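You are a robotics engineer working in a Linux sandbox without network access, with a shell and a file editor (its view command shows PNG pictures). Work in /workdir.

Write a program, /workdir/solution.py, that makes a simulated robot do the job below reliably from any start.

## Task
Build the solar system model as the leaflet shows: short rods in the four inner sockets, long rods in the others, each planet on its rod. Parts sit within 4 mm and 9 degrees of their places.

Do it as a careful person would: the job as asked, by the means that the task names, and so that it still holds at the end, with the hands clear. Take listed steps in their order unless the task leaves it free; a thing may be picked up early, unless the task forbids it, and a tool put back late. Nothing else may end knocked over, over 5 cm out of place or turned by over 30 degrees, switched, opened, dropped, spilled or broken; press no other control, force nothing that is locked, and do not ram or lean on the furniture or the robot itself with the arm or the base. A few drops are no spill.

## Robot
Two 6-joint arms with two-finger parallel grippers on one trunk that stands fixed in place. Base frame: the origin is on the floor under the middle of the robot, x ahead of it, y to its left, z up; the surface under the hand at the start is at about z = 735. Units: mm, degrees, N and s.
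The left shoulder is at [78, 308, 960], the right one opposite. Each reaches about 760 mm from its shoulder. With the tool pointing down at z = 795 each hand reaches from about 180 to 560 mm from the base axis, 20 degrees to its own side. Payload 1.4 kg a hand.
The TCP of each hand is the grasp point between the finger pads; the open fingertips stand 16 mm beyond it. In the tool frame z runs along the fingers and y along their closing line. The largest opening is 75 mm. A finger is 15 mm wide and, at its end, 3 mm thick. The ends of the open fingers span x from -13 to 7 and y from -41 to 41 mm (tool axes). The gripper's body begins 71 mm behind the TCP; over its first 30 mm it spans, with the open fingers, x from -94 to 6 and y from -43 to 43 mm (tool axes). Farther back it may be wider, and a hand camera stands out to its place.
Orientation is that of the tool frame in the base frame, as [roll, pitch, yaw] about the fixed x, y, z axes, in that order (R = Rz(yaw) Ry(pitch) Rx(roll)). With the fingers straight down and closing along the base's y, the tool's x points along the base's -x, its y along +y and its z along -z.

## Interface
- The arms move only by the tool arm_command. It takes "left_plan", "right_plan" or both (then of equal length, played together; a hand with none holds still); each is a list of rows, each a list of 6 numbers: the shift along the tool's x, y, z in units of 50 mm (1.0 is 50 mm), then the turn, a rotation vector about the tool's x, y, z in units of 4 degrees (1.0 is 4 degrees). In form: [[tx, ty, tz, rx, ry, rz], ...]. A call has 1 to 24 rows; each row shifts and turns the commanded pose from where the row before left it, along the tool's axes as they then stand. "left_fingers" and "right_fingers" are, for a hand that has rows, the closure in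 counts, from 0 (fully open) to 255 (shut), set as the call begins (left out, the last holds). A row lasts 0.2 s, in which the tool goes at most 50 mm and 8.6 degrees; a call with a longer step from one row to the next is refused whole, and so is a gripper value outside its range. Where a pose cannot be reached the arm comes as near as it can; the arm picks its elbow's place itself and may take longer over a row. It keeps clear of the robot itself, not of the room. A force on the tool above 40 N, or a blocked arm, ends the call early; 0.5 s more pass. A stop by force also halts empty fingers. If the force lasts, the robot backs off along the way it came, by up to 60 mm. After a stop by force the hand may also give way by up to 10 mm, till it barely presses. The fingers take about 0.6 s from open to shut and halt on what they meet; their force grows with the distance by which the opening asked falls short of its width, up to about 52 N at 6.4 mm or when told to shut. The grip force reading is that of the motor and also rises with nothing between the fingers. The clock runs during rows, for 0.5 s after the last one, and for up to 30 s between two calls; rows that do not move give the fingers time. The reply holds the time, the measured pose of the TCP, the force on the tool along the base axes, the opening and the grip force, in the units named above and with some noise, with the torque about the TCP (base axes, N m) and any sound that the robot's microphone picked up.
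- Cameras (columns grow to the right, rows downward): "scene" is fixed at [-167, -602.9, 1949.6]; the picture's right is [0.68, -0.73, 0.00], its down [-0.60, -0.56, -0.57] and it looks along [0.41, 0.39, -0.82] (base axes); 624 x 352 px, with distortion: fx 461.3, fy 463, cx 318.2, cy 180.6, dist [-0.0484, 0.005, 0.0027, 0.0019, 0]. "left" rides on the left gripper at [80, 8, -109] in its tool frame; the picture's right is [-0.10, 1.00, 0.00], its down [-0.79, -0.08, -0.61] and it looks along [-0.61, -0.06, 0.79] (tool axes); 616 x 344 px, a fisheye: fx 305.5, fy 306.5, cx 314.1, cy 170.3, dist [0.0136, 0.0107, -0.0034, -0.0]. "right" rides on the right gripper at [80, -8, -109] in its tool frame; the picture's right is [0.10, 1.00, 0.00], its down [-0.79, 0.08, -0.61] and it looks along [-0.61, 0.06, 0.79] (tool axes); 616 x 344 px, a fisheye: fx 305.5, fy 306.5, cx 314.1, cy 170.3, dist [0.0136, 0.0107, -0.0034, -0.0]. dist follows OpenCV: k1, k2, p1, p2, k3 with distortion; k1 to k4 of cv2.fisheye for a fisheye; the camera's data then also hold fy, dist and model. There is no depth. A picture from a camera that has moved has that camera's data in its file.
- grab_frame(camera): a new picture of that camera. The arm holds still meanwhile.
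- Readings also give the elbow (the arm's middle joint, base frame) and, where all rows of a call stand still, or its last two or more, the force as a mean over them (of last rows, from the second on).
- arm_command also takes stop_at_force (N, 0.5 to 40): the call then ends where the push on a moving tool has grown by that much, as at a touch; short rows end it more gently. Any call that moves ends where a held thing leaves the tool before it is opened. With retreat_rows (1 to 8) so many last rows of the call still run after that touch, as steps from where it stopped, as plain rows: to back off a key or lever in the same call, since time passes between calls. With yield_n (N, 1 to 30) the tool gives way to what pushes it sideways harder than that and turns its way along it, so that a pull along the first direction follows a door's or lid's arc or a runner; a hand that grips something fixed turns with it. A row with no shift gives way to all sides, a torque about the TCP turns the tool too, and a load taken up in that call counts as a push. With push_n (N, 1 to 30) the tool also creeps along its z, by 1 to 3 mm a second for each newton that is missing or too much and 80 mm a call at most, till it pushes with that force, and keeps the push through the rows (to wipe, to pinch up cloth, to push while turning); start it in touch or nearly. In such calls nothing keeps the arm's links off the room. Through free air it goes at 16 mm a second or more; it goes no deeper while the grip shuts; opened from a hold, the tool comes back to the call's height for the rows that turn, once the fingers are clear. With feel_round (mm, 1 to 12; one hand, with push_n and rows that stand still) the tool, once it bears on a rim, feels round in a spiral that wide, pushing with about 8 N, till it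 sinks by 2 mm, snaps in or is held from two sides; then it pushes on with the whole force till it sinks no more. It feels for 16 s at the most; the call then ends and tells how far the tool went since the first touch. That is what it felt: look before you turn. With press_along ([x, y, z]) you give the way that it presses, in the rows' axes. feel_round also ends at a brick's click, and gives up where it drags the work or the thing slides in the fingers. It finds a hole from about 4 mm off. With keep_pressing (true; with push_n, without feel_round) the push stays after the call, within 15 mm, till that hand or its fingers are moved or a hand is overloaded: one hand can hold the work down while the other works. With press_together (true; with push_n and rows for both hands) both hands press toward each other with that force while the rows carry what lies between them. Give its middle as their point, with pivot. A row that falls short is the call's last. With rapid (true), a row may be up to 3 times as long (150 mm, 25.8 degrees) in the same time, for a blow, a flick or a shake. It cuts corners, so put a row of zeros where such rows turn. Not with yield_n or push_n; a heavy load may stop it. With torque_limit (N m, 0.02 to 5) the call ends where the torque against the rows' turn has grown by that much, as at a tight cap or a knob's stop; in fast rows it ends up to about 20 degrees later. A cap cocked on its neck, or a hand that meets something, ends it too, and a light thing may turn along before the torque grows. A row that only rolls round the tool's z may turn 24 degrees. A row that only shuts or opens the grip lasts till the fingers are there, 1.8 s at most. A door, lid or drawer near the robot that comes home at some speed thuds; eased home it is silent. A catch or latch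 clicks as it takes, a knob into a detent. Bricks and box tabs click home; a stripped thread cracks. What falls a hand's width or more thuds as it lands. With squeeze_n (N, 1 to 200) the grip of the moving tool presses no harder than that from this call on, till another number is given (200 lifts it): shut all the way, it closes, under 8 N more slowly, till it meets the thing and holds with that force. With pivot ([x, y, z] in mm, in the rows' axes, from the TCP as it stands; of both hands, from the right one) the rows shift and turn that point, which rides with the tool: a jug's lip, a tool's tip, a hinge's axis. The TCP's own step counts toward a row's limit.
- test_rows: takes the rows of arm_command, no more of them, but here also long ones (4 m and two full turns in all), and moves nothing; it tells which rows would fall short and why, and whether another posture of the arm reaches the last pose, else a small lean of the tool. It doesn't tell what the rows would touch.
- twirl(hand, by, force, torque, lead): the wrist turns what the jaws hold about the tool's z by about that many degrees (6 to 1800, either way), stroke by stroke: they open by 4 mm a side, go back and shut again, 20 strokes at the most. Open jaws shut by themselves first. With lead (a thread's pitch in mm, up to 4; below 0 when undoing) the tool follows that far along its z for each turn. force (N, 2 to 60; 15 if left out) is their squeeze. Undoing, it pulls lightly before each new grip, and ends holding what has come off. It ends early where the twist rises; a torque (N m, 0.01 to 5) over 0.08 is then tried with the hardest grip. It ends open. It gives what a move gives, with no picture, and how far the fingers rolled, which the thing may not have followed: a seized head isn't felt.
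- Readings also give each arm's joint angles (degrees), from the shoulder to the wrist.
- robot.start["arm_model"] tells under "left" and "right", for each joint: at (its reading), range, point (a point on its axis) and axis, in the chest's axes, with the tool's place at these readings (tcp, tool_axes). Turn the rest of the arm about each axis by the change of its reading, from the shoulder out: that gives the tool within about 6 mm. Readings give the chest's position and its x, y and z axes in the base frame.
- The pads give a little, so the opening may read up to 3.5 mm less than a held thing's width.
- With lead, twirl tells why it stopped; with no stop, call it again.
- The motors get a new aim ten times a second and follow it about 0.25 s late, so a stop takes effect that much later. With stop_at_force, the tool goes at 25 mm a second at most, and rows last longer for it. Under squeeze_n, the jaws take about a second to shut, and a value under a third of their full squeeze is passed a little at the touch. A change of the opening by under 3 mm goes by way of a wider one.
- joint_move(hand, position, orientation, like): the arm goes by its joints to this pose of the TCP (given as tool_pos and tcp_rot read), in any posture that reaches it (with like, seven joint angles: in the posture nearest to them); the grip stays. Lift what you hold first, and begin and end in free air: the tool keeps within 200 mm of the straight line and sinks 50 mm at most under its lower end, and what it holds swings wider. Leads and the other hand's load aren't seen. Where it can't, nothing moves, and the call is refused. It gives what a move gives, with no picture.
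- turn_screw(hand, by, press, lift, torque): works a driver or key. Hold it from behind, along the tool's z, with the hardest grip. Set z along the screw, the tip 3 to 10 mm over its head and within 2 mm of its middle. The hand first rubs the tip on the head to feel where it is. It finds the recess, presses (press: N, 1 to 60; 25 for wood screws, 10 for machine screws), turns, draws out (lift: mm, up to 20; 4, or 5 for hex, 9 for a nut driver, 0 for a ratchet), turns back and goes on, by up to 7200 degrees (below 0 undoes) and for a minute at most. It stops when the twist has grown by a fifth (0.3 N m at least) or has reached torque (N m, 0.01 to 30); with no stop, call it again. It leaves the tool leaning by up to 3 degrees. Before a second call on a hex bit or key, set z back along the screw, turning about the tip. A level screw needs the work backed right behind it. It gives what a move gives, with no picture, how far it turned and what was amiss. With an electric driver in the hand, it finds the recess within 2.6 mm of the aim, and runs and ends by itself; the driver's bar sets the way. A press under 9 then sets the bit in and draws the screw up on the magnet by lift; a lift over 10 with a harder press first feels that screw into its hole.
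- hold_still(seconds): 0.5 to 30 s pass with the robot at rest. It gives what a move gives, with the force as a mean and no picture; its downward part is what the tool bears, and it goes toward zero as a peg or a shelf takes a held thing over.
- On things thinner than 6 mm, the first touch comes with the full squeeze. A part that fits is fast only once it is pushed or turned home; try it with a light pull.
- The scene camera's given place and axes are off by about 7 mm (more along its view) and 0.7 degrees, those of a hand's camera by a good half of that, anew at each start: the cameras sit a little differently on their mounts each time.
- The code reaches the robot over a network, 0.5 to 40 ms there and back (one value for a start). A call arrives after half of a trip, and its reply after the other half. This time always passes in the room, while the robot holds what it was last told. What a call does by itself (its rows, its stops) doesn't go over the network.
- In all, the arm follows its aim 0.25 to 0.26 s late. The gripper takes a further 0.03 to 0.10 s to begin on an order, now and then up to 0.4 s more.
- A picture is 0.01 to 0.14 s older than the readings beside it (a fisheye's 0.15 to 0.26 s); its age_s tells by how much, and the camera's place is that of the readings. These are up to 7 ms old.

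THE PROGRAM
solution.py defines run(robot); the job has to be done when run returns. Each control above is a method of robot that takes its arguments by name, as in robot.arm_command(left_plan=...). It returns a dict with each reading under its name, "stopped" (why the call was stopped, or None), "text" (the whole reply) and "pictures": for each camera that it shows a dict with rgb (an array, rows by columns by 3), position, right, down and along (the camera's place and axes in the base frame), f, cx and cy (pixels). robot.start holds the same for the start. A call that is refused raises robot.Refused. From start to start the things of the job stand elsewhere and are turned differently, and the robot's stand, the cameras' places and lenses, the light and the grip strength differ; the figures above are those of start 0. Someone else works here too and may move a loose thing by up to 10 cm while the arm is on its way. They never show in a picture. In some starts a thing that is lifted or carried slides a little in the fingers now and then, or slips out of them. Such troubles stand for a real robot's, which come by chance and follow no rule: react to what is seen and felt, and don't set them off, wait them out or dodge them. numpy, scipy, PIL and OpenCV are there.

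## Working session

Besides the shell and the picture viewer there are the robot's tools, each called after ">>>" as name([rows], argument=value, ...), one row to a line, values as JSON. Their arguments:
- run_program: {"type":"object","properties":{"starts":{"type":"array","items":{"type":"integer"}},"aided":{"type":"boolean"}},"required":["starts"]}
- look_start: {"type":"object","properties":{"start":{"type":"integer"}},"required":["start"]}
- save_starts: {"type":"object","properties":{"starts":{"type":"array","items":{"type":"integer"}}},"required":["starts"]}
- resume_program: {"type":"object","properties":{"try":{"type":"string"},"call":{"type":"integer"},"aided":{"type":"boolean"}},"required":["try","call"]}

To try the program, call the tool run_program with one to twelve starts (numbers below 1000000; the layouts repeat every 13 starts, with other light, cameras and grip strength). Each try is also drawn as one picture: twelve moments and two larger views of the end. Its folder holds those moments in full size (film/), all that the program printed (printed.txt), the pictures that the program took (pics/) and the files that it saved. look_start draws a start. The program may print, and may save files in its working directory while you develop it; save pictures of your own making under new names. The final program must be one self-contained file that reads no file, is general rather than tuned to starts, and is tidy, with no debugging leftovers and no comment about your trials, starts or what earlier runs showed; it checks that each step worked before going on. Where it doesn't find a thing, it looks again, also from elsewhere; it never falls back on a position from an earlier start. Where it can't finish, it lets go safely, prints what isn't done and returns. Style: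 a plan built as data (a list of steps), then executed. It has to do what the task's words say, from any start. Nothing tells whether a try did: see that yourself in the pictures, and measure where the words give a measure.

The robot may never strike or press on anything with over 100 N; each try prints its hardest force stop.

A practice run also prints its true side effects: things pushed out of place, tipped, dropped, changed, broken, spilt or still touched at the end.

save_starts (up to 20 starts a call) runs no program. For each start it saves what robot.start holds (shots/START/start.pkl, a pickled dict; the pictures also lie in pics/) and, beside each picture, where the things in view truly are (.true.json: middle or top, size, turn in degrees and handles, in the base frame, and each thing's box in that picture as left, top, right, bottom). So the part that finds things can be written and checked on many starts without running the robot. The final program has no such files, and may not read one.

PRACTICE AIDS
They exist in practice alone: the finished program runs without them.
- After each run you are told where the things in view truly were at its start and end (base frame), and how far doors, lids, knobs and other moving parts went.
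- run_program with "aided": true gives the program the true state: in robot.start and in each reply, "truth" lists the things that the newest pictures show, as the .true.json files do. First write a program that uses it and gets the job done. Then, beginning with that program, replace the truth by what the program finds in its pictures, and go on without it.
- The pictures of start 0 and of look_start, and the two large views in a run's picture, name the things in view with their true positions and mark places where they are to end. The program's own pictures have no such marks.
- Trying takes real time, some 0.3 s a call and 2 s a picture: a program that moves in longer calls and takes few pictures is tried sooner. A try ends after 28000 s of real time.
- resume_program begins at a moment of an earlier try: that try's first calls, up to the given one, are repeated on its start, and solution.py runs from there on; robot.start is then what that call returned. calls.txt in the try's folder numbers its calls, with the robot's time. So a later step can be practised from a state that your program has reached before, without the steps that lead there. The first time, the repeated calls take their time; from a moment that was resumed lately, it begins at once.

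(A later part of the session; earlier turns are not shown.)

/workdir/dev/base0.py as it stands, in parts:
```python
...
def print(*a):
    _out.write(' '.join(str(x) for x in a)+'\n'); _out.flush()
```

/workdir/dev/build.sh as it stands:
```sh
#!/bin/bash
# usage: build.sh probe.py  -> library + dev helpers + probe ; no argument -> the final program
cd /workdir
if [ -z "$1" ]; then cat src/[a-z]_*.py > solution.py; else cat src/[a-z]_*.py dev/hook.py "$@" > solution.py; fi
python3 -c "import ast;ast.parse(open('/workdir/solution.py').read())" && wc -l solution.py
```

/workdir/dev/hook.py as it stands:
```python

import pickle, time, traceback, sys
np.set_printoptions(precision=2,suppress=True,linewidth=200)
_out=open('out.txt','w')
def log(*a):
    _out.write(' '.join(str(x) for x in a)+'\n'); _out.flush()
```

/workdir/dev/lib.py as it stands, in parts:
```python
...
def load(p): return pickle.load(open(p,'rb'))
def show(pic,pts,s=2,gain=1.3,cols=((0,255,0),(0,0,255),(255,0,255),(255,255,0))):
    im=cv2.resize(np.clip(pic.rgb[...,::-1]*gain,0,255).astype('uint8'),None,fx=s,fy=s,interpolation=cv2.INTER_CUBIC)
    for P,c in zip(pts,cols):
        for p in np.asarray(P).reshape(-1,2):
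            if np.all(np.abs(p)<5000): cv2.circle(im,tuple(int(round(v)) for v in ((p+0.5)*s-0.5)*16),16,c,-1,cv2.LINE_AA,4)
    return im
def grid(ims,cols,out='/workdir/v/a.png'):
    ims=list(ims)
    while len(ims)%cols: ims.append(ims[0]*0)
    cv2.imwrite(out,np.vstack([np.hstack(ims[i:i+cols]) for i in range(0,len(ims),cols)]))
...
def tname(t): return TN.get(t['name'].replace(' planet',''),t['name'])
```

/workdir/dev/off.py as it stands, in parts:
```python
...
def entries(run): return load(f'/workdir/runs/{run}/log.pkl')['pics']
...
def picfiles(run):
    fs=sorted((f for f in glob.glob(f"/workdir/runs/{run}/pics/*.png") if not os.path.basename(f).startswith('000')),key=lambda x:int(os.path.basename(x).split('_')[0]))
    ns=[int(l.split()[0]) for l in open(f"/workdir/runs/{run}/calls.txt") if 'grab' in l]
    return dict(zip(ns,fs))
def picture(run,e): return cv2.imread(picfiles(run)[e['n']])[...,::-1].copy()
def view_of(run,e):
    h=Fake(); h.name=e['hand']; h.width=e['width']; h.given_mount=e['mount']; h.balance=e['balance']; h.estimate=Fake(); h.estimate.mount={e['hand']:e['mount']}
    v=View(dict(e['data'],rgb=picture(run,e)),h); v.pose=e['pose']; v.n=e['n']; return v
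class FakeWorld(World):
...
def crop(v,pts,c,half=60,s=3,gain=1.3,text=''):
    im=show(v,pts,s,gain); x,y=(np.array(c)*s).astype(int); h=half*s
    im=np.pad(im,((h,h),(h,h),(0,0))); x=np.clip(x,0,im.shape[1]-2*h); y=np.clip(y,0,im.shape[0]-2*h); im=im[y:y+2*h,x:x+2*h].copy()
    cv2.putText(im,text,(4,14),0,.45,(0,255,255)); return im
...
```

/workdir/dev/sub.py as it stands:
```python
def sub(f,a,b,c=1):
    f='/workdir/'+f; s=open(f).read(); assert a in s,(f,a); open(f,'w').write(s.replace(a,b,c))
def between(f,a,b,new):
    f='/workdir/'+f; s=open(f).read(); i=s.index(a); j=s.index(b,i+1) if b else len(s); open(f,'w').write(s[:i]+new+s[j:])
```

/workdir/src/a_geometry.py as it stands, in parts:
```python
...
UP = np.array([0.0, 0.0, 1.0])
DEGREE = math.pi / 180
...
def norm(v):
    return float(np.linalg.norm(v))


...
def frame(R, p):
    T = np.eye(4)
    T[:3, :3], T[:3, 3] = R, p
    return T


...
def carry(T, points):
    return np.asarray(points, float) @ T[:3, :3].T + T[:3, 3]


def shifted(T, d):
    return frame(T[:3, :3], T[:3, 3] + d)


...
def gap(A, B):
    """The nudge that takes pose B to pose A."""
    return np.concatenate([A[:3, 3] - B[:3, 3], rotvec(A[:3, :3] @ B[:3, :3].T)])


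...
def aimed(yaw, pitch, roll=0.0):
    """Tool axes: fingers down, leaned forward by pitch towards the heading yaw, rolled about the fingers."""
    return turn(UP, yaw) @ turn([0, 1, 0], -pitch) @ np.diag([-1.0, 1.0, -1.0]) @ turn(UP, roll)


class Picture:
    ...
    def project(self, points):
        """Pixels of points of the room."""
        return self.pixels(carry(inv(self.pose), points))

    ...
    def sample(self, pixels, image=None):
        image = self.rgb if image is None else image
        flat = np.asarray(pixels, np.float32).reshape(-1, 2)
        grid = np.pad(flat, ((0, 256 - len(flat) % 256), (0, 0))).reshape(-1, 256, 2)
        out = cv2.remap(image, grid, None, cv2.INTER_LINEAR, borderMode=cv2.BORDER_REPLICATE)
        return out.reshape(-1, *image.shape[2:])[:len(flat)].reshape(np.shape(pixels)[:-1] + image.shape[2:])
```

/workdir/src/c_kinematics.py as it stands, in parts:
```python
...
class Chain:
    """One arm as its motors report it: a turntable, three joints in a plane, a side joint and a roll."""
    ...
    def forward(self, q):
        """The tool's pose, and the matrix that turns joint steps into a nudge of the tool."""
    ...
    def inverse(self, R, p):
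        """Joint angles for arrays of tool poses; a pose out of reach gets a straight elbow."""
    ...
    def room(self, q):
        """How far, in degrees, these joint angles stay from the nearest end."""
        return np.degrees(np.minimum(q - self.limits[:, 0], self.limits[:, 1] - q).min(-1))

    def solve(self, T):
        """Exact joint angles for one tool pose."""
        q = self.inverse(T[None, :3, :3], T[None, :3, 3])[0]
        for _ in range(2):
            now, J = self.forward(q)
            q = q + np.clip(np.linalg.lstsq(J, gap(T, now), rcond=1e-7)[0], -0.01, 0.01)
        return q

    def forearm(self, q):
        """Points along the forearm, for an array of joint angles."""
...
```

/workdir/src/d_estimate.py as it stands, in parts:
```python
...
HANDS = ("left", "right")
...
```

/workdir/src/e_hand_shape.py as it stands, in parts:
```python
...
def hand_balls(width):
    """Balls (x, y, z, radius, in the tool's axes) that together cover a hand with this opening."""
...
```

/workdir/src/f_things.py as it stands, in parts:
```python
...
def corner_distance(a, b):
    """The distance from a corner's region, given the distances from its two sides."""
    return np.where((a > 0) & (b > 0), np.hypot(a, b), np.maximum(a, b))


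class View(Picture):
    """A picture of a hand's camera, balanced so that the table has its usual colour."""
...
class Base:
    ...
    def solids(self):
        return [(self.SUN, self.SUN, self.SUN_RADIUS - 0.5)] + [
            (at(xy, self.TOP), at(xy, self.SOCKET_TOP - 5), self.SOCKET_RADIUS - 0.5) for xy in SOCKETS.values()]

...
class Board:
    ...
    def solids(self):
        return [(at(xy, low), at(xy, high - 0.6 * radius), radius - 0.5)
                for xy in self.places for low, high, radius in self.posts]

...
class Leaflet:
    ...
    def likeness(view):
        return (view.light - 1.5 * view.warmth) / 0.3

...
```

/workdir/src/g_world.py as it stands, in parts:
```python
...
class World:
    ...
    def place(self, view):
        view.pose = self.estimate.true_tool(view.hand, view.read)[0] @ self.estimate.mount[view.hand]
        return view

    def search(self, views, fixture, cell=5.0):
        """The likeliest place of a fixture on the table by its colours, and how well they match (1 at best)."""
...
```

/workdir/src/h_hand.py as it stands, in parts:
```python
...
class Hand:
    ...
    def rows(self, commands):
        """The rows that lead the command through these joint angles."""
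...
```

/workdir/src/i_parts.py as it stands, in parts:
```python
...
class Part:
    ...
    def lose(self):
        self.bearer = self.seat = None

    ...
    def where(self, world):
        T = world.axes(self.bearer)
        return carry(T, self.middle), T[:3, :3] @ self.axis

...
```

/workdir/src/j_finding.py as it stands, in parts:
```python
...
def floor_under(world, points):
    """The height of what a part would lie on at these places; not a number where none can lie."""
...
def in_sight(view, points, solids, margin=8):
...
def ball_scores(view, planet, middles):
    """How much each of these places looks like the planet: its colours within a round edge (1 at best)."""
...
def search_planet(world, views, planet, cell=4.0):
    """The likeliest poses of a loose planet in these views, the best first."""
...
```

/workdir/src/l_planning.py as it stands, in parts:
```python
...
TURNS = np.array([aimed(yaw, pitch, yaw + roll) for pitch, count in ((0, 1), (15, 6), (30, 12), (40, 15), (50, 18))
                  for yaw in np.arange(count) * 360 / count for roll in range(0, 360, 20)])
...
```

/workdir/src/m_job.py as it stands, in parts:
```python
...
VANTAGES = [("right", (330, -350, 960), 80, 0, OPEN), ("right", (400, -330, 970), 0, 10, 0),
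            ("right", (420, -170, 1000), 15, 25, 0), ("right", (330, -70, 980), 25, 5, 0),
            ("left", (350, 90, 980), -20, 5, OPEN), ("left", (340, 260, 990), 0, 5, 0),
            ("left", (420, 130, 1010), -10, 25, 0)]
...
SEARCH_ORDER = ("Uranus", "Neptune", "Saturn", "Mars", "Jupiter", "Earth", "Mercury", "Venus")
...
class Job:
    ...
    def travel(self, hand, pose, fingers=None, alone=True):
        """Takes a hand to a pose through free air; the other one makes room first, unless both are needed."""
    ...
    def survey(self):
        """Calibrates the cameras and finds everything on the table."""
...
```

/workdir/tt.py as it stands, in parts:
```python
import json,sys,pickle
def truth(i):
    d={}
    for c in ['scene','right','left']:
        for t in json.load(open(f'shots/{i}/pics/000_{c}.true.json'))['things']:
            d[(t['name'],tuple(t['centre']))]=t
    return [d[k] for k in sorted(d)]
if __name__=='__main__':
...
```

```bash
cd /workdir; cut -c1-1000 runs/020_start46/out.txt | head -9
```

```text
{'stopped': None, 'text': "right hand would fall short: row 12, 13, 14, 15, 16, 17, 18, 19, 20, 21, 22, 23, 24 (row 12: the arm would meet the robot's body; short by 12.0 mm and 0.0 degrees; no clear posture reaches the last pose from here)", 'right hand would fall short': "row 12, 13, 14, 15, 16, 17, 18, 19, 20, 21, 22, 23, 24 (row 12: the arm would meet the robot's body; short by 12.0 mm and 0.0 degrees; no clear posture reaches the last pose from here)", 'truth': [{'name': 'solar system base', 'centre': [411.0, 51.0, 766.0], 'size': [280.0, 280.0, 62.0], 'yaw': -91.0, 'tilt': 0, 'foot_top_z': [735.0, 797.0]}, {'name': 'short rod', 'centre': [319.0, 359.0, 773.0], 'size': [8.0, 8.0, 60.0], 'yaw': -96.0, 'tilt': 0, 'foot_top_z': [743.0, 803.0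]}, {'name': 'small grey planet', 'centre': [278.0, -353.0, 746.0], 'size': [24.0, 24.0, 22.0], 'yaw': -32.0, 'tilt': 0, 'foot_top_z': [735.0, 757.0]}, {'name': 'short rod', 'centre': [313.0, 299.0, 773.0], 'size': [8.0, 8.0, 60.0], 'yaw': -96.0, 
{'stopped': None, 'text': 'right hand would fall short: row 2, 3, 4, 5, 6, 7, 8, 9, 10, 11, 12, 13, 14, 15, 16, 17, 18, 19, 20, 21, 22, 23, 24 (row 2: joint 6 at its end (1 is at the shoulder); short by 60.0 mm and 1.0 degrees; no clear posture reaches the last pose from here)', 'right hand would fall short': 'row 2, 3, 4, 5, 6, 7, 8, 9, 10, 11, 12, 13, 14, 15, 16, 17, 18, 19, 20, 21, 22, 23, 24 (row 2: joint 6 at its end (1 is at the shoulder); short by 60.0 mm and 1.0 degrees; no clear posture reaches the last pose from here)', 'truth': [{'name': 'solar system base', 'centre': [411.0, 51.0, 766.0], 'size': [280.0, 280.0, 62.0], 'yaw': -91.0, 'tilt': 0, 'foot_top_z': [735.0, 797.0]}, {'name': 'short rod', 'centre': [319.0, 359.0, 773.0], 'size': [8.0, 8.0, 60.0], 'yaw': -96.0, 'tilt': 0, 'foot_top_z': [743.0, 803.0]}, {'name': 'small grey planet', 'centre': [278.0, -353.0, 746.0], 'size': [24.0, 24.0, 22.0], 'yaw': -32.0, 'tilt': 0, 'foot_top_z': [735.0, 757.0]}, {'name': 'short rod',
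{'stopped': None, 'text': 'right hand would fall short: row 1, 2, 3, 4, 5, 6, 7, 8, 9, 10, 11, 12, 13, 14, 15, 16, 17, 18, 19, 20, 21, 22, 23, 24 (row 1: joint 6 at its end (1 is at the shoulder); short by 11.0 mm and 20.0 degrees; no clear posture reaches the last pose from here)', 'right hand would fall short': 'row 1, 2, 3, 4, 5, 6, 7, 8, 9, 10, 11, 12, 13, 14, 15, 16, 17, 18, 19, 20, 21, 22, 23, 24 (row 1: joint 6 at its end (1 is at the shoulder); short by 11.0 mm and 20.0 degrees; no clear posture reaches the last pose from here)', 'truth': [{'name': 'solar system base', 'centre': [411.0, 51.0, 766.0], 'size': [280.0, 280.0, 62.0], 'yaw': -91.0, 'tilt': 0, 'foot_top_z': [735.0, 797.0]}, {'name': 'short rod', 'centre': [319.0, 359.0, 773.0], 'size': [8.0, 8.0, 60.0], 'yaw': -96.0, 'tilt': 0, 'foot_top_z': [743.0, 803.0]}, {'name': 'small grey planet', 'centre': [278.0, -353.0, 746.0], 'size': [24.0, 24.0, 22.0], 'yaw': -32.0, 'tilt': 0, 'foot_top_z': [735.0, 757.0]}, {'name': 'sho
{'stopped': None, 'text': "right hand would fall short: row 15, 16, 17, 18, 19, 20, 21, 22, 23, 24 (row 15: the arm would meet the robot's body; short by 10.0 mm and 0.0 degrees; no clear posture reaches the last pose from here)", 'right hand would fall short': "row 15, 16, 17, 18, 19, 20, 21, 22, 23, 24 (row 15: the arm would meet the robot's body; short by 10.0 mm and 0.0 degrees; no clear posture reaches the last pose from here)", 'truth': [{'name': 'solar system base', 'centre': [411.0, 51.0, 766.0], 'size': [280.0, 280.0, 62.0], 'yaw': -91.0, 'tilt': 0, 'foot_top_z': [735.0, 797.0]}, {'name': 'short rod', 'centre': [319.0, 359.0, 773.0], 'size': [8.0, 8.0, 60.0], 'yaw': -96.0, 'tilt': 0, 'foot_top_z': [743.0, 803.0]}, {'name': 'small grey planet', 'centre': [278.0, -353.0, 746.0], 'size':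 [24.0, 24.0, 22.0], 'yaw': -32.0, 'tilt': 0, 'foot_top_z': [735.0, 757.0]}, {'name': 'short rod', 'centre': [313.0, 299.0, 773.0], 'size': [8.0, 8.0, 60.0], 'yaw': -96.0, 'tilt': 0, 'foot_top_z':
{'stopped': None, 'text': "right hand would fall short: row 11, 12, 13, 14, 15, 16, 17, 18, 19, 20, 21, 22, 23, 24 (row 11: the arm would meet the robot's body; short by 12.0 mm and 0.0 degrees; no clear posture reaches the last pose from here)", 'right hand would fall short': "row 11, 12, 13, 14, 15, 16, 17, 18, 19, 20, 21, 22, 23, 24 (row 11: the arm would meet the robot's body; short by 12.0 mm and 0.0 degrees; no clear posture reaches the last pose from here)", 'truth': [{'name': 'solar system base', 'centre': [411.0, 51.0, 766.0], 'size': [280.0, 280.0, 62.0], 'yaw': -91.0, 'tilt': 0, 'foot_top_z': [735.0, 797.0]}, {'name': 'short rod', 'centre': [319.0, 359.0, 773.0], 'size': [8.0, 8.0, 60.0], 'yaw': -96.0, 'tilt': 0, 'foot_top_z': [743.0, 803.0]}, {'name': 'small grey planet', 'centre': [278.0, -353.0, 746.0], 'size': [24.0, 24.0, 22.0], 'yaw': -32.0, 'tilt': 0, 'foot_top_z': [735.0, 757.0]}, {'name': 'short rod', 'centre': [313.0, 299.0, 773.0], 'size': [8.0, 8.0, 60.0], 'yaw':
{'stopped': None, 'text': "right hand would fall short: row 14, 15, 16, 17, 18, 19, 20, 21, 22, 23, 24 (row 14: the arm would meet the robot's body; short by 12.0 mm and 0.0 degrees; no clear posture reaches the last pose from here)", 'right hand would fall short': "row 14, 15, 16, 17, 18, 19, 20, 21, 22, 23, 24 (row 14: the arm would meet the robot's body; short by 12.0 mm and 0.0 degrees; no clear posture reaches the last pose from here)", 'truth': [{'name': 'solar system base', 'centre': [411.0, 51.0, 766.0], 'size': [280.0, 280.0, 62.0], 'yaw': -91.0, 'tilt': 0, 'foot_top_z': [735.0, 797.0]},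 {'name': 'short rod', 'centre': [319.0, 359.0, 773.0], 'size': [8.0, 8.0, 60.0], 'yaw': -96.0, 'tilt': 0, 'foot_top_z': [743.0, 803.0]}, {'name': 'small grey planet', 'centre': [278.0, -353.0, 746.0], 'size': [24.0, 24.0, 22.0], 'yaw': -32.0, 'tilt': 0, 'foot_top_z': [735.0, 757.0]}, {'name': 'short rod', 'centre': [313.0, 299.0, 773.0], 'size': [8.0, 8.0, 60.0], 'yaw': -96.0, 'tilt': 0, 'foot
{'stopped': None, 'text': "right hand would fall short: row 21, 22, 23, 24 (row 21: the arm would meet the robot's body; short by 4.0 mm and 0.0 degrees; no clear posture reaches the last pose from here)", 'right hand would fall short': "row 21, 22, 23, 24 (row 21: the arm would meet the robot's body; short by 4.0 mm and 0.0 degrees; no clear posture reaches the last pose from here)", 'truth': [{'name': 'solar system base', 'centre': [411.0, 51.0, 766.0], 'size': [280.0, 280.0, 62.0], 'yaw': -91.0, 'tilt': 0, 'foot_top_z': [735.0, 797.0]}, {'name': 'short rod', 'centre': [319.0, 359.0, 773.0], 'size': [8.0, 8.0, 60.0], 'yaw': -96.0, 'tilt': 0, 'foot_top_z': [743.0, 803.0]}, {'name': 'small grey planet', 'centre': [278.0, -353.0, 746.0], 'size': [24.0, 24.0, 22.0], 'yaw': -32.0, 'tilt': 0, 'foot_top_z': [735.0, 757.0]}, {'name': 'short rod', 'centre': [313.0, 299.0, 773.0], 'size': [8.0, 8.0, 60.0], 'yaw': -96.0, 'tilt': 0, 'foot_top_z': [743.0, 803.0]}, {'name': 'cream planet', 'centre
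{'stopped': None, 'text': "right hand would fall short: row 7, 8, 9, 10, 11, 12, 13, 14, 15, 16, 17, 18, 19, 20, 21, 22, 23, 24 (row 7: the arm would meet the robot's body; short by 10.0 mm and 0.0 degrees; no clear posture reaches the last pose from here)", 'right hand would fall short': "row 7, 8, 9, 10, 11, 12, 13, 14, 15, 16, 17, 18, 19, 20, 21, 22, 23, 24 (row 7: the arm would meet the robot's body; short by 10.0 mm and 0.0 degrees; no clear posture reaches the last pose from here)", 'truth': [{'name': 'solar system base', 'centre': [411.0, 51.0, 766.0], 'size': [280.0, 280.0, 62.0], 'yaw': -91.0, 'tilt': 0, 'foot_top_z': [735.0, 797.0]}, {'name': 'short rod', 'centre': [319.0, 359.0, 773.0], 'size': [8.0, 8.0, 60.0], 'yaw': -96.0, 'tilt': 0, 'foot_top_z': [743.0, 803.0]}, {'name': 'small grey planet', 'centre': [278.0, -353.0, 746.0], 'size': [24.0, 24.0, 22.0], 'yaw': -32.0, 'tilt': 0, 'foot_top_z': [735.0, 757.0]}, {'name': 'short rod', 'centre': [313.0, 299.0, 773.0], 'size': 
{'stopped': None, 'text': 'right hand would fall short: row 1, 2, 3, 4, 5, 6, 7, 8, 9, 10, 11, 12, 13, 14, 15, 16, 17, 18, 19, 20, 21, 22, 23, 24 (row 1: joint 6 at its end (1 is at the shoulder); short by 4.0 mm and 4.0 degrees; no clear posture reaches the last pose from here)', 'right hand would fall short': 'row 1, 2, 3, 4, 5, 6, 7, 8, 9, 10, 11, 12, 13, 14, 15, 16, 17, 18, 19, 20, 21, 22, 23, 24 (row 1: joint 6 at its end (1 is at the shoulder); short by 4.0 mm and 4.0 degrees; no clear posture reaches the last pose from here)', 'truth': [{'name': 'solar system base', 'centre': [411.0, 51.0, 766.0], 'size': [280.0, 280.0, 62.0], 'yaw': -91.0, 'tilt': 0, 'foot_top_z': [735.0, 797.0]}, {'name': 'short rod', 'centre': [319.0, 359.0, 773.0], 'size': [8.0, 8.0, 60.0], 'yaw': -96.0, 'tilt':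 0, 'foot_top_z': [743.0, 803.0]}, {'name': 'small grey planet', 'centre': [278.0, -353.0, 746.0], 'size': [24.0, 24.0, 22.0], 'yaw': -32.0, 'tilt': 0, 'foot_top_z': [735.0, 757.0]}, {'name': 'short r
```

```bash
cd /workdir; cat > dev/p13.py <<'E'
def dev_run(robot):
    import re
    job=Job(robot); rng=np.random.default_rng(1); out=[]
    for hn in HANDS:
        h=job.hands[hn]; job.travel(h,frame(aimed(0,0),[330,100*h.side,950]))
        n=0
        while n<110:
            R=TURNS[rng.integers(len(TURNS))]; y=rng.uniform(-450,450); z=rng.choice([748,756,770,800,850]); 
            poses=[frame(R,[x,y,z]) for x in range(360,140,-10)]
            q=h.chain.inverse(np.array([P[:3,:3] for P in poses]),np.array([P[:3,3] for P in poses]))
            if h.chain.room(q)[:16].min()<3 or R[2,2]>-.7: continue
            n+=1
            q0=h.chain.solve(frame(R,[360,y,900])); mid=h.chain.forward((q0+h.command)/2)[0]
            poses=[mid,frame(R,[360,y,900])]+poses
            last=h.chain.forward(h.command)[0]; rows=[]
            for P in poses:
                step=gap(P,last); Q=last[:3,:3].T; rows.append([float(v) for v in np.concatenate([Q@step[:3]/50,Q@step[3:]/DEGREE/4])]); last=P
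            t=robot.robot.test_rows(**{hn+'_plan':rows})['text'].split('truth')[0]
            m=re.search(r'\(row (\d+): ([^;]*); short by ([\d.]+)',t)
            out.append((hn,poses,m.groups() if m else None,t[:60]))
    pickle.dump((out,{k:h.chain for k,h in job.hands.items()} and None),open('shelf.pkl','wb'))
E
dev/build.sh dev/spy.py dev/p13.py
```

```text
2248 solution.py
```

>>> run_program(starts=[46])

```text
start 46: the program ran to its end; ended at 17 s after 224 calls; force stops 0; side effects: none; picture: runs/021_start46/film.png
truly, at the start (base frame, mm): solar system base middle [411.0, 51.0, 766.0], turned -91.0 degrees; short rod middle [319.0, 359.0, 773.0], turned -96.0 degrees; small grey planet middle [278.0, -353.0, 746.0], turned -32.0 degrees; short rod middle [313.0, 299.0, 773.0], turned -96.0 degrees; cream planet middle [560.0, -236.0, 750.0], turned -106.0 degrees; short rod middle [379.0, 353.0, 773.0], turned -96.0 degrees; blue and green planet middle [219.0, -297.0, 750.0], turned -176.0 degrees; short rod middle [373.0, 293.0, 773.0], turned -96.0 degrees; red planet middle [259.0, -175.0, 756.0], turned -55.0 degrees; long rod middle [438.0, 347.0, 790.0], turned -96.0 degrees; striped orange planet middle [472.0, -156.0, 768.0], turned 47.0 degrees; long rod middle [432.0, 287.0, 790.0], turned -96.0 degrees; ringed yellow planet middle [433.0, -263.0, 770.0], turned -90.0 degrees; long rod middle [498.0, 341.0, 790.0], turned -96.0 degrees; teal planet middle [338.0, -152.0, 761.0], turned -169.0 degrees; long rod middle [492.0, 281.0, 790.0], turned -96.0 degrees
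truly, at the end (base frame, mm): solar system base middle [411.0, 51.0, 766.0], turned -91.0 degrees; short rod middle [319.0, 359.0, 773.0], turned -96.0 degrees; small grey planet middle [278.0, -353.0, 746.0], turned -32.0 degrees; short rod middle [313.0, 299.0, 773.0], turned -96.0 degrees; cream planet middle [560.0, -236.0, 750.0], turned -106.0 degrees; short rod middle [379.0, 353.0, 773.0], turned -96.0 degrees; blue and green planet middle [219.0, -297.0, 750.0], turned -176.0 degrees; short rod middle [373.0, 293.0, 773.0], turned -96.0 degrees; red planet middle [259.0, -175.0, 756.0], turned -55.0 degrees; long rod middle [438.0, 347.0, 790.0], turned -96.0 degrees; striped orange planet middle [472.0, -156.0, 768.0], turned 47.0 degrees; long rod middle [432.0, 287.0, 790.0], turned -96.0 degrees; ringed yellow planet middle [433.0, -263.0, 770.0], turned -90.0 degrees; long rod middle [498.0, 341.0, 790.0], turned -96.0 degrees; teal planet middle [338.0, -152.0, 761.0], turned -169.0 degrees; long rod middle [492.0, 281.0, 790.0], turned -96.0 degrees
```

```bash
cd /workdir/dev; cat > sh1.py <<'E'
from lib import *
out=load('/workdir/runs/021_start46/shelf.pkl')[0]
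B=hand_balls(75.); rows=[]
import collections; print(collections.Counter(o[2][1][:30] if o[2] else None for o in out))
def clear(P,B,front=163,low=785,top=864):
    p=carry(P,B[:,:3]); d=corner_distance(p[:,0]-front,np.maximum(p[:,2]-top,low-p[:,2]))-B[:,3]; return d.min(),d.argmin(),p[d.argmin()]
for hn,poses,m,t in out:
    if m and 'body' in m[1] and int(m[0])>3:
        k=int(m[0])-1; P=shifted(poses[k],[5,0,0]); c,i,p=clear(P,B); rows.append((c,hn[0],P[:3,3].round(),B[i].round(),p.round(),m[2]))
rows.sort(key=lambda r:r[4][1])
for r in rows[::2]: print(f'{r[0]:.0f}',r[1],r[3].astype(int).tolist(),r[4].astype(int).tolist(),r[5],end=' | ')
E
python3 sh1.py
```

```text
Counter({"the arm would meet the robot's": 174, 'joint 4 at its end (1 is at th': 44, None: 2})
-51 r [65, 0, -120, 14] [123, -532, 822] 5.0 | -24 r [-95, 0, -200, 42] [164, -525, 882] 4.0 | -3 r [-79, -30, -86, 18] [176, -470, 871] 7.0 | -15 r [88, 8, -119, 18] [164, -463, 867] 12.0 | -6 r [-83, -50, -58, 13] [170, -443, 843] 6.0 | -3 r [4, -41, -12, 4] [164, -417, 862] 8.0 | -6 r [-3, 39, 14, 2] [159, -390, 860] 12.0 | 6 r [4, -40, -4, 3] [172, -357, 783] 12.0 | 4 r [88, 8, -119, 18] [103, -337, 886] 11.0 | 2 r [5, -39, 14, 2] [167, -327, 838] 5.0 | -4 r [-83, -50, -58, 13] [172, -319, 864] 10.0 | -1 r [-3, -50, -58, 13] [175, -310, 789] 10.0 | -0 r [5, 39, 9, 2] [165, -304, 786] 5.0 | -6 r [-1, -48, -43, 11] [168, -294, 861] 12.0 | 0 r [-3, 50, -58, 13] [176, -274, 826] 6.0 | -6 l [-79, -30, -86, 18] [175, -260, 818] 11.0 | -7 r [-6, 43, -21, 6] [162, -256, 862] 12.0 | -6 r [2, 43, -21, 6] [163, -252, 863] 9.0 | 2 r [-1, 48, -43, 11] [176, -241, 801] 5.0 | 0 r [-58, -50, -58, 13] [176, -228, 782] 4.0 | -3 r [88, 8, -119, 18] [178, -225, 842] 7.0 | -6 r [-3, -50, -58, 13] [170, -218, 865] 7.0 | 3 r [-1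, 48, -43, 11] [177, -203, 808] 5.0 | -3 r [88, -8, -119, 18] [178, -198, 816] 6.0 | -0 l [-1, -48, -43, 11] [169, -188, 873] 4.0 | -3 r [-3, 50, -58, 13] [173, -170, 839] 11.0 | -2 l [-3, 50, -58, 13] [174, -164, 825] 12.0 | -11 l [-44, 0, -170, 40] [177, -156, 889] 10.0 | -1 l [-3, -50, -58, 13] [175, -149, 812] 9.0 | 3 r [1, -45, -31, 8] [174, -147, 784] 4.0 | 1 r [88, -8, -119, 18] [182, -139, 855] 5.0 | -7 r [88, -8, -119, 18] [174, -122, 837] 12.0 | -7 r [-1, 48, -43, 11] [166, -116, 863] 11.0 | -1 r [-3, 50, -58, 13] [175, -106, 799] 8.0 | -11 l [88, -8, -119, 18] [170, -90, 840] 11.0 | -2 r [-83, 50, -58, 13] [174, -85, 817] 10.0 | 3 r [-1, -48, -43, 11] [177, -67, 822] 5.0 | -4 l [88, -8, -119, 18] [177, -60, 830] 4.0 | -17 r [88, 8, -119, 18] [157, -53, 865] 9.0 | -8 r [-3, 50, -58, 13] [165, -48, 869] 11.0 | -4 l [88, -8, -119, 18] [141, -45, 878] 5.0 | 3 r [-83, 50, -58, 13] [179, -44, 804] 5.0 | 6 r [-83, 50, -58, 13] [182, -37, 809] 5.0 | -4 r [-83, 50, -58, 13] [172, -31, 864] 9.0 | -8 r [45, 0, -120, 14] [165, -23, 869] 4.0 | -15 l [-44, 0, -130, 40] [184, -18, 877] 7.0 | -5 r [-3, -50, -58, 13] [171, 1, 826] 10.0 | -6 r [-79, 30, -86, 18] [175, 7, 804] 6.0 | -3 l [-3, -50, -58, 13] [173, 13, 865] 9.0 | -9 l [88, -8, -119, 18] [172, 17, 841] 9.0 | -7 l [88, 8, -119, 18] [164, 17, 875] 11.0 | -7 l [88, 8, -119, 18] [174, 39, 790] 8.0 | -6 r [-79, 30, -86, 18] [175, 45, 848] 13.0 | -3 r [-83, 50, -58, 13] [173, 52, 826] 13.0 | -1 l [1, 45, -31, 8] [170, 55, 787] 6.0 | -9 l [88, 8, -119, 18] [172, 67, 808] 13.0 | -9 r [-1, 48, -43, 11] [164, 72, 865] 12.0 | -6 r [88, -8, -119, 18] [175, 84, 835] 9.0 | -55 l [-95, 0, -200, 42] [144, 88, 851] 12.0 | -14 l [88, -8, -119, 18] [167, 100, 805] 5.0 | -0 l [5, -39, 14, 2] [165, 112, 857] 8.0 | 0 r [-79, 30, -86, 18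] [181, 132, 831] 8.0 | 4 l [-3, -50, -58, 13] [180, 140, 810] 4.0 | -19 l [88, -8, -119, 18] [152, 160, 863] 12.0 | -3 l [2, 43, -21, 6] [163, 171, 867] 8.0 | -3 l [-3, -50, -58, 13] [173, 177, 812] 9.0 | -2 l [-3, -50, -58, 13] [174, 194, 825] 10.0 | 1 l [88, 8, -119, 18] [182, 201, 826] 4.0 | -18 l [88, -8, -119, 18] [157, 207, 864] 5.0 | -2 l [-3, -39, 14, 2] [164, 209, 846] 8.0 | -4 l [-1, -48, -43, 11] [168, 222, 867] 8.0 | 1 r [-83, 50, -58, 13] [177, 242, 847] 10.0 | -20 l [88, -8, -119, 18] [161, 280, 861] 7.0 | -5 l [-3, 50, -58, 13] [171, 296, 803] 12.0 | -2 l [88, 8, -119, 18] [179, 301, 812] 5.0 | 3 l [-1, -48, -43, 11] [177, 309, 822] 5.0 | 35 l [88, -8, -119, 18] [120, 328, 917] 6.0 | 9 l [88, 8, -119, 18] [111, 337, 891] 4.0 | -4 l [-83, 50, -58, 13] [172, 345, 815] 11.0 | -4 l [88, 8, -119, 18] [111, 356, 878] 8.0 | -4 l [2, -43, -21, 6] [163, 376, 866] 8.0 | -1 l [4, 40, -4, 3] [165, 411, 858] 7.0 | -4 l [-3, 50, -58, 13] [172, 415, 868] 10.0 | -8 l [5, 39, 14, 2] [157, 433, 845] 11.0 | -5 l [-83, 50, -58, 13] [171, 436, 814] 10.0 | -21 l [88, -8, -119, 18] [160, 481, 848] 9.0 | -30 l [-95, 0, -200, 42] [174, 583, 867] 7.0 | 
```

```bash
cd /workdir/dev; cat > sh2.py <<'E'
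from off import *
L=load('/workdir/runs/018_start46/log.pkl')
S=load(glob.glob('/workdir/shots/*/start.pkl')[0]); ch=Chain(S['arm_model']['left'],np.array([0,0,960.]))
def clear(P,B,front=163,low=785,top=864):
    p=carry(P,B[:,:3]); d=corner_distance(p[:,0]-front,np.maximum(p[:,2]-top,low-p[:,2]))-B[:,3]; return d.min().round(),B[d.argmin()],p[d.argmin()]
for m in L['moves']:
    if m[0] in (136,138,141):
        for q in (m[2][-1],m[3]):
            T=ch.forward(np.float64(q))[0]; print(m[0],T[:3,3],clear(T,hand_balls(43.)),ch.forearm(np.float64(q)[None])[0,[0,2,4]].round().tolist())
e=[e for e in L['pics'] if e['n']==137][0]; print(e['tools']['left'],clear(e['tools']['left'],hand_balls(43.)))
E
python3 sh2.py
```

```text
136 [ 263.37 -179.5   813.47] (np.float64(27.0), array([-83. , -33.5, -58. ,  13. ]), array([ 191.68, -174.44,  892.28])) [[193.0, 1.0, 1078.0], [229.0, -79.0, 1068.0], [265.0, -159.0, 1059.0]]
136 [ 263.4  -179.95  817.41] (np.float64(29.0), array([-83. , -33.5, -58. ,  13. ]), array([ 190.79, -174.85,  895.36])) [[192.0, 2.0, 1081.0], [227.0, -78.0, 1072.0], [262.0, -159.0, 1062.0]]
138 [ 244.72 -183.93  760.86] (np.float64(-2.0), array([-83. , -33.5, -58. ,  13. ]), array([ 174.29, -180.14,  840.86])) [[185.0, -8.0, 1052.0], [217.0, -87.0, 1029.0], [249.0, -166.0, 1006.0]]
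138 [ 253.4  -183.75  788.71] (np.float64(6.0), array([-83. , -33.5, -58. ,  13. ]), array([ 181.45, -178.75,  867.28])) [[187.0, -3.0, 1068.0], [220.0, -83.0, 1051.0], [254.0, -162.0, 1034.0]]
141 [ 264.05 -180.77  819.82] (np.float64(32.0), array([-83. , -33.5, -58. ,  13. ]), array([ 192.15, -174.61,  898.36])) [[193.0, 4.0, 1083.0], [229.0, -76.0, 1074.0], [264.0, -157.0, 1065.0]]
141 [ 265.9  -175.35  828.51] (np.float64(40.0), array([-83. , -33.5, -58. ,  13. ]), array([ 193.75, -170.81,  906.93])) [[194.0, 5.0, 1087.0], [230.0, -75.0, 1080.0], [266.0, -155.0, 1074.0]]
[[   0.84    0.5    -0.21  269.8 ]
 [   0.48   -0.87   -0.14 -174.51]
 [  -0.25    0.02   -0.97  811.04]
 [   0.      0.      0.      1.  ]] (np.float64(27.0), array([-83. , -33.5, -58. ,  13. ]), array([ 195.71, -177.31,  887.7 ]))
```

```bash
cd /workdir/dev; cat > s4.py <<'E'
from off import *
def survey_views(run):
    E=entries(run); first=[e for e in E if e['tag']!='sweep'][0]; W=FakeWorld(first); V=[]
    return E,first,W
if __name__=='__main__':
    E,first,W=survey_views('018_start46')
    print([(e['n'],e['tag'],list(e['fixtures'])) for e in E[:9]])
    grid([show(view_of('018_start46',dict(e,balance=first['balance'])),[],1,1.1) for e in E[:4]],2)
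E
python3 s4.py; ls /workdir/runs | tr '\n' ' ' | cut -c1-1500
```

```text
[(3, 'sweep', []), (5, 'sweep', []), (7, 'sweep', []), (9, 'sweep', []), (12, 'sweep', []), (14, 'sweep', []), (16, 'sweep', []), (19, 'examine', ['base', 'rack', 'tray', 'leaflet']), (21, 'pick', ['base', 'rack', 'tray', 'leaflet'])]
002_start12 003_start0 004_start0 004_start5 004_start7 005_start0 005_start5 006_start1 006_start8 007_start1 007_start4 008_start13 008_start15 008_start16 008_start18 008_start19 008_start20 008_start21 008_start22 008_start23 008_start24 008_start25 009_start6 010_start8 011_start5 011_start8 012_start5 013_start21 013_start5 014_start21 014_start5 015_start10 015_start5 015_start8 016_start26 016_start27 016_start28 016_start29 016_start30 016_start31 016_start32 016_start34 016_start35 016_start36 016_start37 016_start38 017_start40 017_start42 017_start46 017_start51 018_start40 018_start42 018_start46 018_start51 019_start46 020_start46 021_start46 
```

View /workdir/v/a.png

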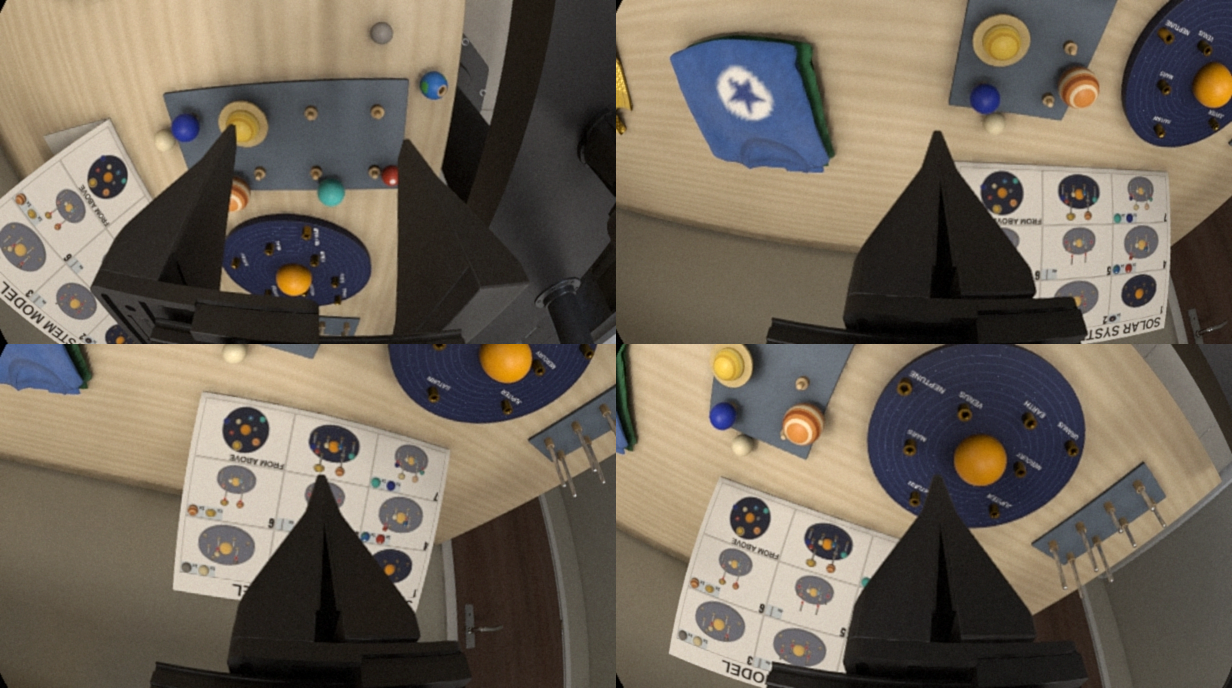

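```bash
cd /workdir/dev; cat > rs.py <<'E'
from off import *
START=load(glob.glob('/workdir/shots/*/start.pkl')[0])
class FR: start=START
def replay(run,planets=True):
    E=entries(run)[:7]; job=Job(FR); V=[]; truth={}
    for e in E:
        h=job.hands[e['hand']]; h.given_mount=job.estimate.mount[h.name]=e['mount']; h.width=e['width']
        v=View(dict(e['data'],rgb=picture(run,e)),h); v.n=e['n']; V.append(v)
        for t in e['truth']: truth[tname(t)]=t
    job.sweep=lambda *a:V
    if planets: job.survey()
    else:
        global SEARCH_ORDER
        import lib; keep=lib.SEARCH_ORDER; lib.SEARCH_ORDER=(); job.survey(); lib.SEARCH_ORDER=keep
    return job,V,truth
if __name__=='__main__':
    import lib
    job,V,truth=replay('018_start46'); p=job.planets['Venus']; W=job.world; print(p.where(W)[0]); p.lose()
    m0=lib.measure_planet
    def mp(W,V,p,m,a):
        r=m0(W,V,p,m,a); print(m,r[0][:3,3],r[1]); return r
    lib.measure_planet=mp; search_planet(W,V,p)
    m=np.array([557,-241,749.]); print(floor_under(W,m[None]),[(bool(in_sight(v,m[None],W.solids([p]))[0]),ball_scores(v,p,m+np.mgrid[-6:7:2,-6:7:2,0:1].reshape(3,-1).T).max().round(2)) for v in V]); print(mp(W,V,p,m,UP))
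    for v in V[:4]:
        c=v.project(m); print([x.round(2) for x in (v.sample(c,v.warmth),v.sample(c,v.green),v.sample(c,v.light),v.sample(c,p.likeness(v)))], v.sample(c+[25,25],v.warmth),v.sample(c+[25,25],v.green))
E
python3 rs.py
```

```text
[194.97 422.87 748.83]
[ 560.   -248.    748.83] [ 561.46 -243.51  748.18] 0.21663296045566244
[300.   408.   748.83] [302.49 410.48 749.06] 0.22262601616026373
[196.   424.   748.83] [194.97 422.87 748.46] 0.2712896093927494
[404.   392.   748.83] [408.05 395.11 749.28] 0.17296358900064174
[332.   224.   748.83] [335.93 223.5  748.42] 0.13063610489678248
[735.] [(True, np.float64(0.33)), (True, np.float64(0.34)), (False, np.float64(0.6)), (True, np.float64(0.44)), (False, np.float64(0.0)), (True, np.float64(0.38)), (True, np.float64(0.4))]
[ 557. -241.  749.] [ 561.55 -242.8   748.15] 0.20978661370696328
(array([[   0.  ,   -1.  ,   -0.  ,  561.55],
       [   1.  ,    0.  ,    0.  , -242.8 ],
       [  -0.  ,   -0.  ,    1.  ,  748.15],
       [   0.  ,    0.  ,    0.  ,    1.  ]]), np.float64(0.20978661370696328))
[np.float32(0.3), np.float32(0.06), np.float32(0.1), np.float32(0.99)] -0.09877026 0.014133448
[np.float32(0.29), np.float32(0.06), np.float32(0.06), np.float32(1.0)] 0.3601107 0.052758873
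[np.float32(0.27), np.float32(0.07), np.float32(0.26), np.float32(0.99)] 0.32487744 0.04330957
[np.float32(0.29), np.float32(0.06), np.float32(0.19), np.float32(0.99)] 0.33576447 0.047350116
```

```bash
cd /workdir/dev; cat > rs2.py <<'E'
from rs import *
import lib,time
RUNS=sorted(os.path.basename(os.path.dirname(f)) for f in glob.glob('/workdir/runs/01[68]_start*/log.pkl'))
def cands(job,V,p):
    out=[]; m0=lib.measure_planet
    def mp(W,V,p,m,a):
        r=m0(W,V,p,m,a); out.append((r[0][:3,3],r[1])); return r
    lib.measure_planet=mp; search_planet(job.world,V,p); lib.measure_planet=m0; return out
if __name__=='__main__':
  for run in RUNS:
    f=f'/tmp/sv_{run}.pkl'
    if not os.path.exists(f):
        job,V,truth=replay(run); pickle.dump((job.estimate,[(p.name,p.bearer,p.middle,p.axis) if p.bearer else None for p in job.world.parts],truth,{k:h.balance for k,h in job.hands.items()}),open(f,'wb'))
        s=run+' '
        for n in ('Venus','Mercury'):
            p=job.planets[n]; keep=(p.bearer,); p.lose(); C=cands(job,V,p); t=np.array(truth[n]['centre']); p.bearer=keep[0]
            s+=f" {n} true {max([c for m,c in C if norm(m-t)<15],default=0):.2f} false {max([c for m,c in C if norm(m-t)>=15],default=0):.2f}"
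        print(s,flush=True)
E
time python3 rs2.py
```

```text
Traceback (most recent call last):
  File "/workdir/dev/rs2.py", line 13, in <module>
    job,V,truth=replay(run); pickle.dump((job.estimate,[(p.name,p.bearer,p.middle,p.axis) if p.bearer else None for p in job.world.parts],truth,{k:h.balance for k,h in job.hands.items()}),open(f,'wb'))
                ~~~~~~^^^^^
  File "/workdir/dev/rs.py", line 11, in replay
    if planets: job.survey()
                ~~~~~~~~~~^^
  File "/workdir/src/m_job.py", line 93, in survey
    hand.calibrate([view for view in views if view.hand == hand.name])
    ~~~~~~~~~~~~~~^^^^^^^^^^^^^^^^^^^^^^^^^^^^^^^^^^^^^^^^^^^^^^^^^^^^
  File "/workdir/src/h_hand.py", line 46, in calibrate
    colours = np.vstack([view.sample(pixels[view.inside(pixels)], view.raw) for view in views
ValueError: need at least one array to concatenate

real	0m1.584s
user	0m1.636s
sys	0m0.097s
```

```bash
cd /workdir/dev; python3 - <<'E'
from off import *
for r in ('016_start26','016_start31'):
    print([(e['n'],e['tag'],e['hand'],e['width'],list(e['fixtures'])) for e in entries(r)[:9]], list(entries(r)[0]), len(picfiles(r)), list(picfiles(r))[:9])
E
```

```text
[(18, 'pick', 'left', 24.0, ['base', 'rack', 'tray', 'leaflet']), (21, 'pick', 'left', 6.9, ['base', 'rack', 'tray', 'leaflet']), (23, 'watch', 'left', 6.9, ['base', 'rack', 'tray', 'leaflet']), (25, 'watch', 'left', 6.7, ['base', 'rack', 'tray', 'leaflet']), (27, 'watch', 'left', 6.7, ['base', 'rack', 'tray', 'leaflet']), (29, 'watch', 'left', 6.7, ['base', 'rack', 'tray', 'leaflet']), (31, 'watch', 'left', 6.7, ['base', 'rack', 'tray', 'leaflet']), (33, 'watch', 'left', 6.7, ['base', 'rack', 'tray', 'leaflet']), (36, 'watch', 'left', 6.7, ['base', 'rack', 'tray', 'leaflet'])] ['n', 'tag', 'hand',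 'data', 'width', 'pose', 'mount', 'balance', 'truth', 'tools', 'fixtures', 'parts'] 172 [3, 5, 7, 9, 12, 14, 16, 18, 21]
[(18, 'pick', 'left', 24.0, ['base', 'rack', 'tray', 'leaflet']), (21, 'pick', 'left', 6.7, ['base', 'rack', 'tray', 'leaflet']), (23, 'watch', 'left', 6.7, ['base', 'rack', 'tray', 'leaflet']), (25, 'watch', 'left', 6.7, ['base', 'rack', 'tray', 'leaflet']), (27, 'watch', 'left', 6.7, ['base', 'rack', 'tray', 'leaflet']), (29, 'watch', 'left', 6.7, ['base', 'rack', 'tray', 'leaflet']), (31, 'watch', 'left', 6.7, ['base', 'rack', 'tray', 'leaflet']), (34, 'watch', 'left', 6.7, ['base', 'rack', 'tray', 'leaflet']), (37, 'fit', 'left', 20.7, ['base', 'rack', 'tray', 'leaflet'])] ['n', 'tag', 'hand', 'data', 'width', 'pose', 'mount', 'balance', 'truth', 'tools', 'fixtures', 'parts'] 152 [3, 5, 7, 9, 12, 14, 16, 18, 21]
```

```bash
cd /workdir/dev; python3 - <<'E'
from off import *
for r in ('018_start40','018_start42','018_start46'):
    E=entries(r); print(gap(E[0]['mount'],entries('018_start51')[0]['mount']),gap(E[6]['mount'],entries('018_start51')[6]['mount']),[e['width'] for e in E[:7]])
print(open(picfiles('016_start26')[3][:-3]+'json').read()[:600])
E
```

```text
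[ 1.03 -0.18  0.85  0.   -0.   -0.  ] [-1.86  0.36  0.01  0.    0.   -0.  ] [75.0, 0.0, 0.0, 0.0, 75.0, 0.0, 0.0]
[ 0.83  0.1   0.38  0.   -0.    0.  ] [-1.76 -0.36  0.13  0.   -0.    0.  ] [74.9, 0.0, 0.0, 0.0, 74.9, 0.0, 0.0]
[ 0.54 -0.46  0.63  0.    0.   -0.  ] [ 0.87  1.65  1.19  0.    0.   -0.  ] [75.0, 0.0, 0.0, 0.0, 75.0, 0.0, 0.0]
{"position": [322.6, -431.9, 1072.5], "right": [-0.9967, 0.0802, -0.0051], "down": [0.0606, 0.7917, 0.6078], "along": [0.0527, 0.6056, -0.7941], "f": 305.5, "cx": 314.1, "cy": 170.3, "fy": 306.5, "dist": [0.0136, 0.0107, -0.0034, -0.0], "model": "fisheye", "age_s": 0.197}
```

```bash
cd /workdir/dev; python3 - <<'E'
import sys
from sub import *
sub('dev/rs.py',"""    E=entries(run)[:7]; job=Job(FR); V=[]; truth={}
""","""    import json
    E=entries(run)[:7]; job=Job(FR); V=[]; truth={}
    if E[0]['tag']!='sweep':
        E=[dict(n=n,hand=v[0],mount=job.hands[v[0]].given_mount,width=v[4],data=json.load(open(f[:-3]+'json')),truth=[]) for (n,f),v in zip(picfiles(run).items(),VANTAGES)]
        for e in entries(run)[::-1]:
            for t in e['truth']: truth[tname(t)]=t
""")
E
time python3 rs2.py
```

```text
016_start26  Venus true 0.90 false 0.00 Mercury true 0.44 false 0.19
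016_start27  Venus true 0.38 false 0.27 Mercury true 0.50 false 0.23
016_start28  Venus true 0.30 false 0.23 Mercury true 0.57 false 0.34
016_start29  Venus true 0.33 false 0.26 Mercury true 0.71 false 0.00
016_start30  Venus true 0.37 false 0.24 Mercury true 0.82 false 0.24
016_start31  Venus true 0.92 false 0.00 Mercury true 0.41 false 0.17
016_start32  Venus true 0.59 false 0.34 Mercury true 0.43 false 0.22
016_start34  Venus true 0.45 false 0.36 Mercury true 0.39 false 0.00
016_start35  Venus true 0.44 false 0.26 Mercury true 0.59 false 0.00
016_start36  Venus true 0.47 false 0.20 Mercury true 0.44 false 0.13
016_start37  Venus true 0.37 false 0.27 Mercury true 0.49 false 0.00
016_start38  Venus true 0.80 false 0.00 Mercury true 0.66 false 0.17
018_start40  Venus true 0.39 false 0.21 Mercury true 0.54 false 0.19
018_start42  Venus true 0.35 false 0.23 Mercury true 0.62 false 0.21
018_start46  Venus true 0.22 false 0.27 Mercury true 0.77 false 0.13
018_start51  Venus true 0.77 false 0.00 Mercury true 0.59 false 0.00
real	6m10.308s
user	6m11.010s
sys	0m6.227s
```

```bash
cd /workdir/dev; cat > rs3.py <<'E'
from rs2 import *
import json
def cached(run):
    est,P,truth,bal=load(f'/tmp/sv_{run}.pkl'); job=Job(FR); V=[]; E=entries(run)[:7]
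    for k,((n,f),vv) in enumerate(zip(picfiles(run).items(),VANTAGES)):
        h=job.hands[vv[0]]; h.estimate=est; h.balance=bal[h.name]; h.width=vv[4]
        if E[0]['tag']=='sweep': h.given_mount=E[k]['mount']
        V.append(View(dict(json.load(open(f[:-3]+'json')),rgb=cv2.imread(f)[...,::-1]),h))
    job.estimate=job.world.estimate=est
    for p,s in zip(job.world.parts,P):
        if s: p.bearer,p.middle,p.axis=s[1:]
    return job,[job.world.place(v) for v in V],truth
if __name__=='__main__':
    ims=[]
    for run in ('018_start46','016_start28','016_start29','018_start42','018_start40','016_start30'):
        job,V,truth=cached(run); p=job.planets['Venus']; m=np.array(truth['Venus']['centre']); W=job.world
        if run=='018_start46': m=np.array([561,-243,748.])
        else: m=p.where(W)[0]
        for v in V:
            c=v.project(m); ok=in_sight(v,m[None],W.solids([p]))[0]
            ims.append(cv2.resize(crop(v,[],c,24,4,1.0,f'{int(ok)} {ball_scores(v,p,m[None])[0]:.2f}'),(170,170)))
    grid(ims,7)
E
python3 rs3.py
```

```text
(no output)
```

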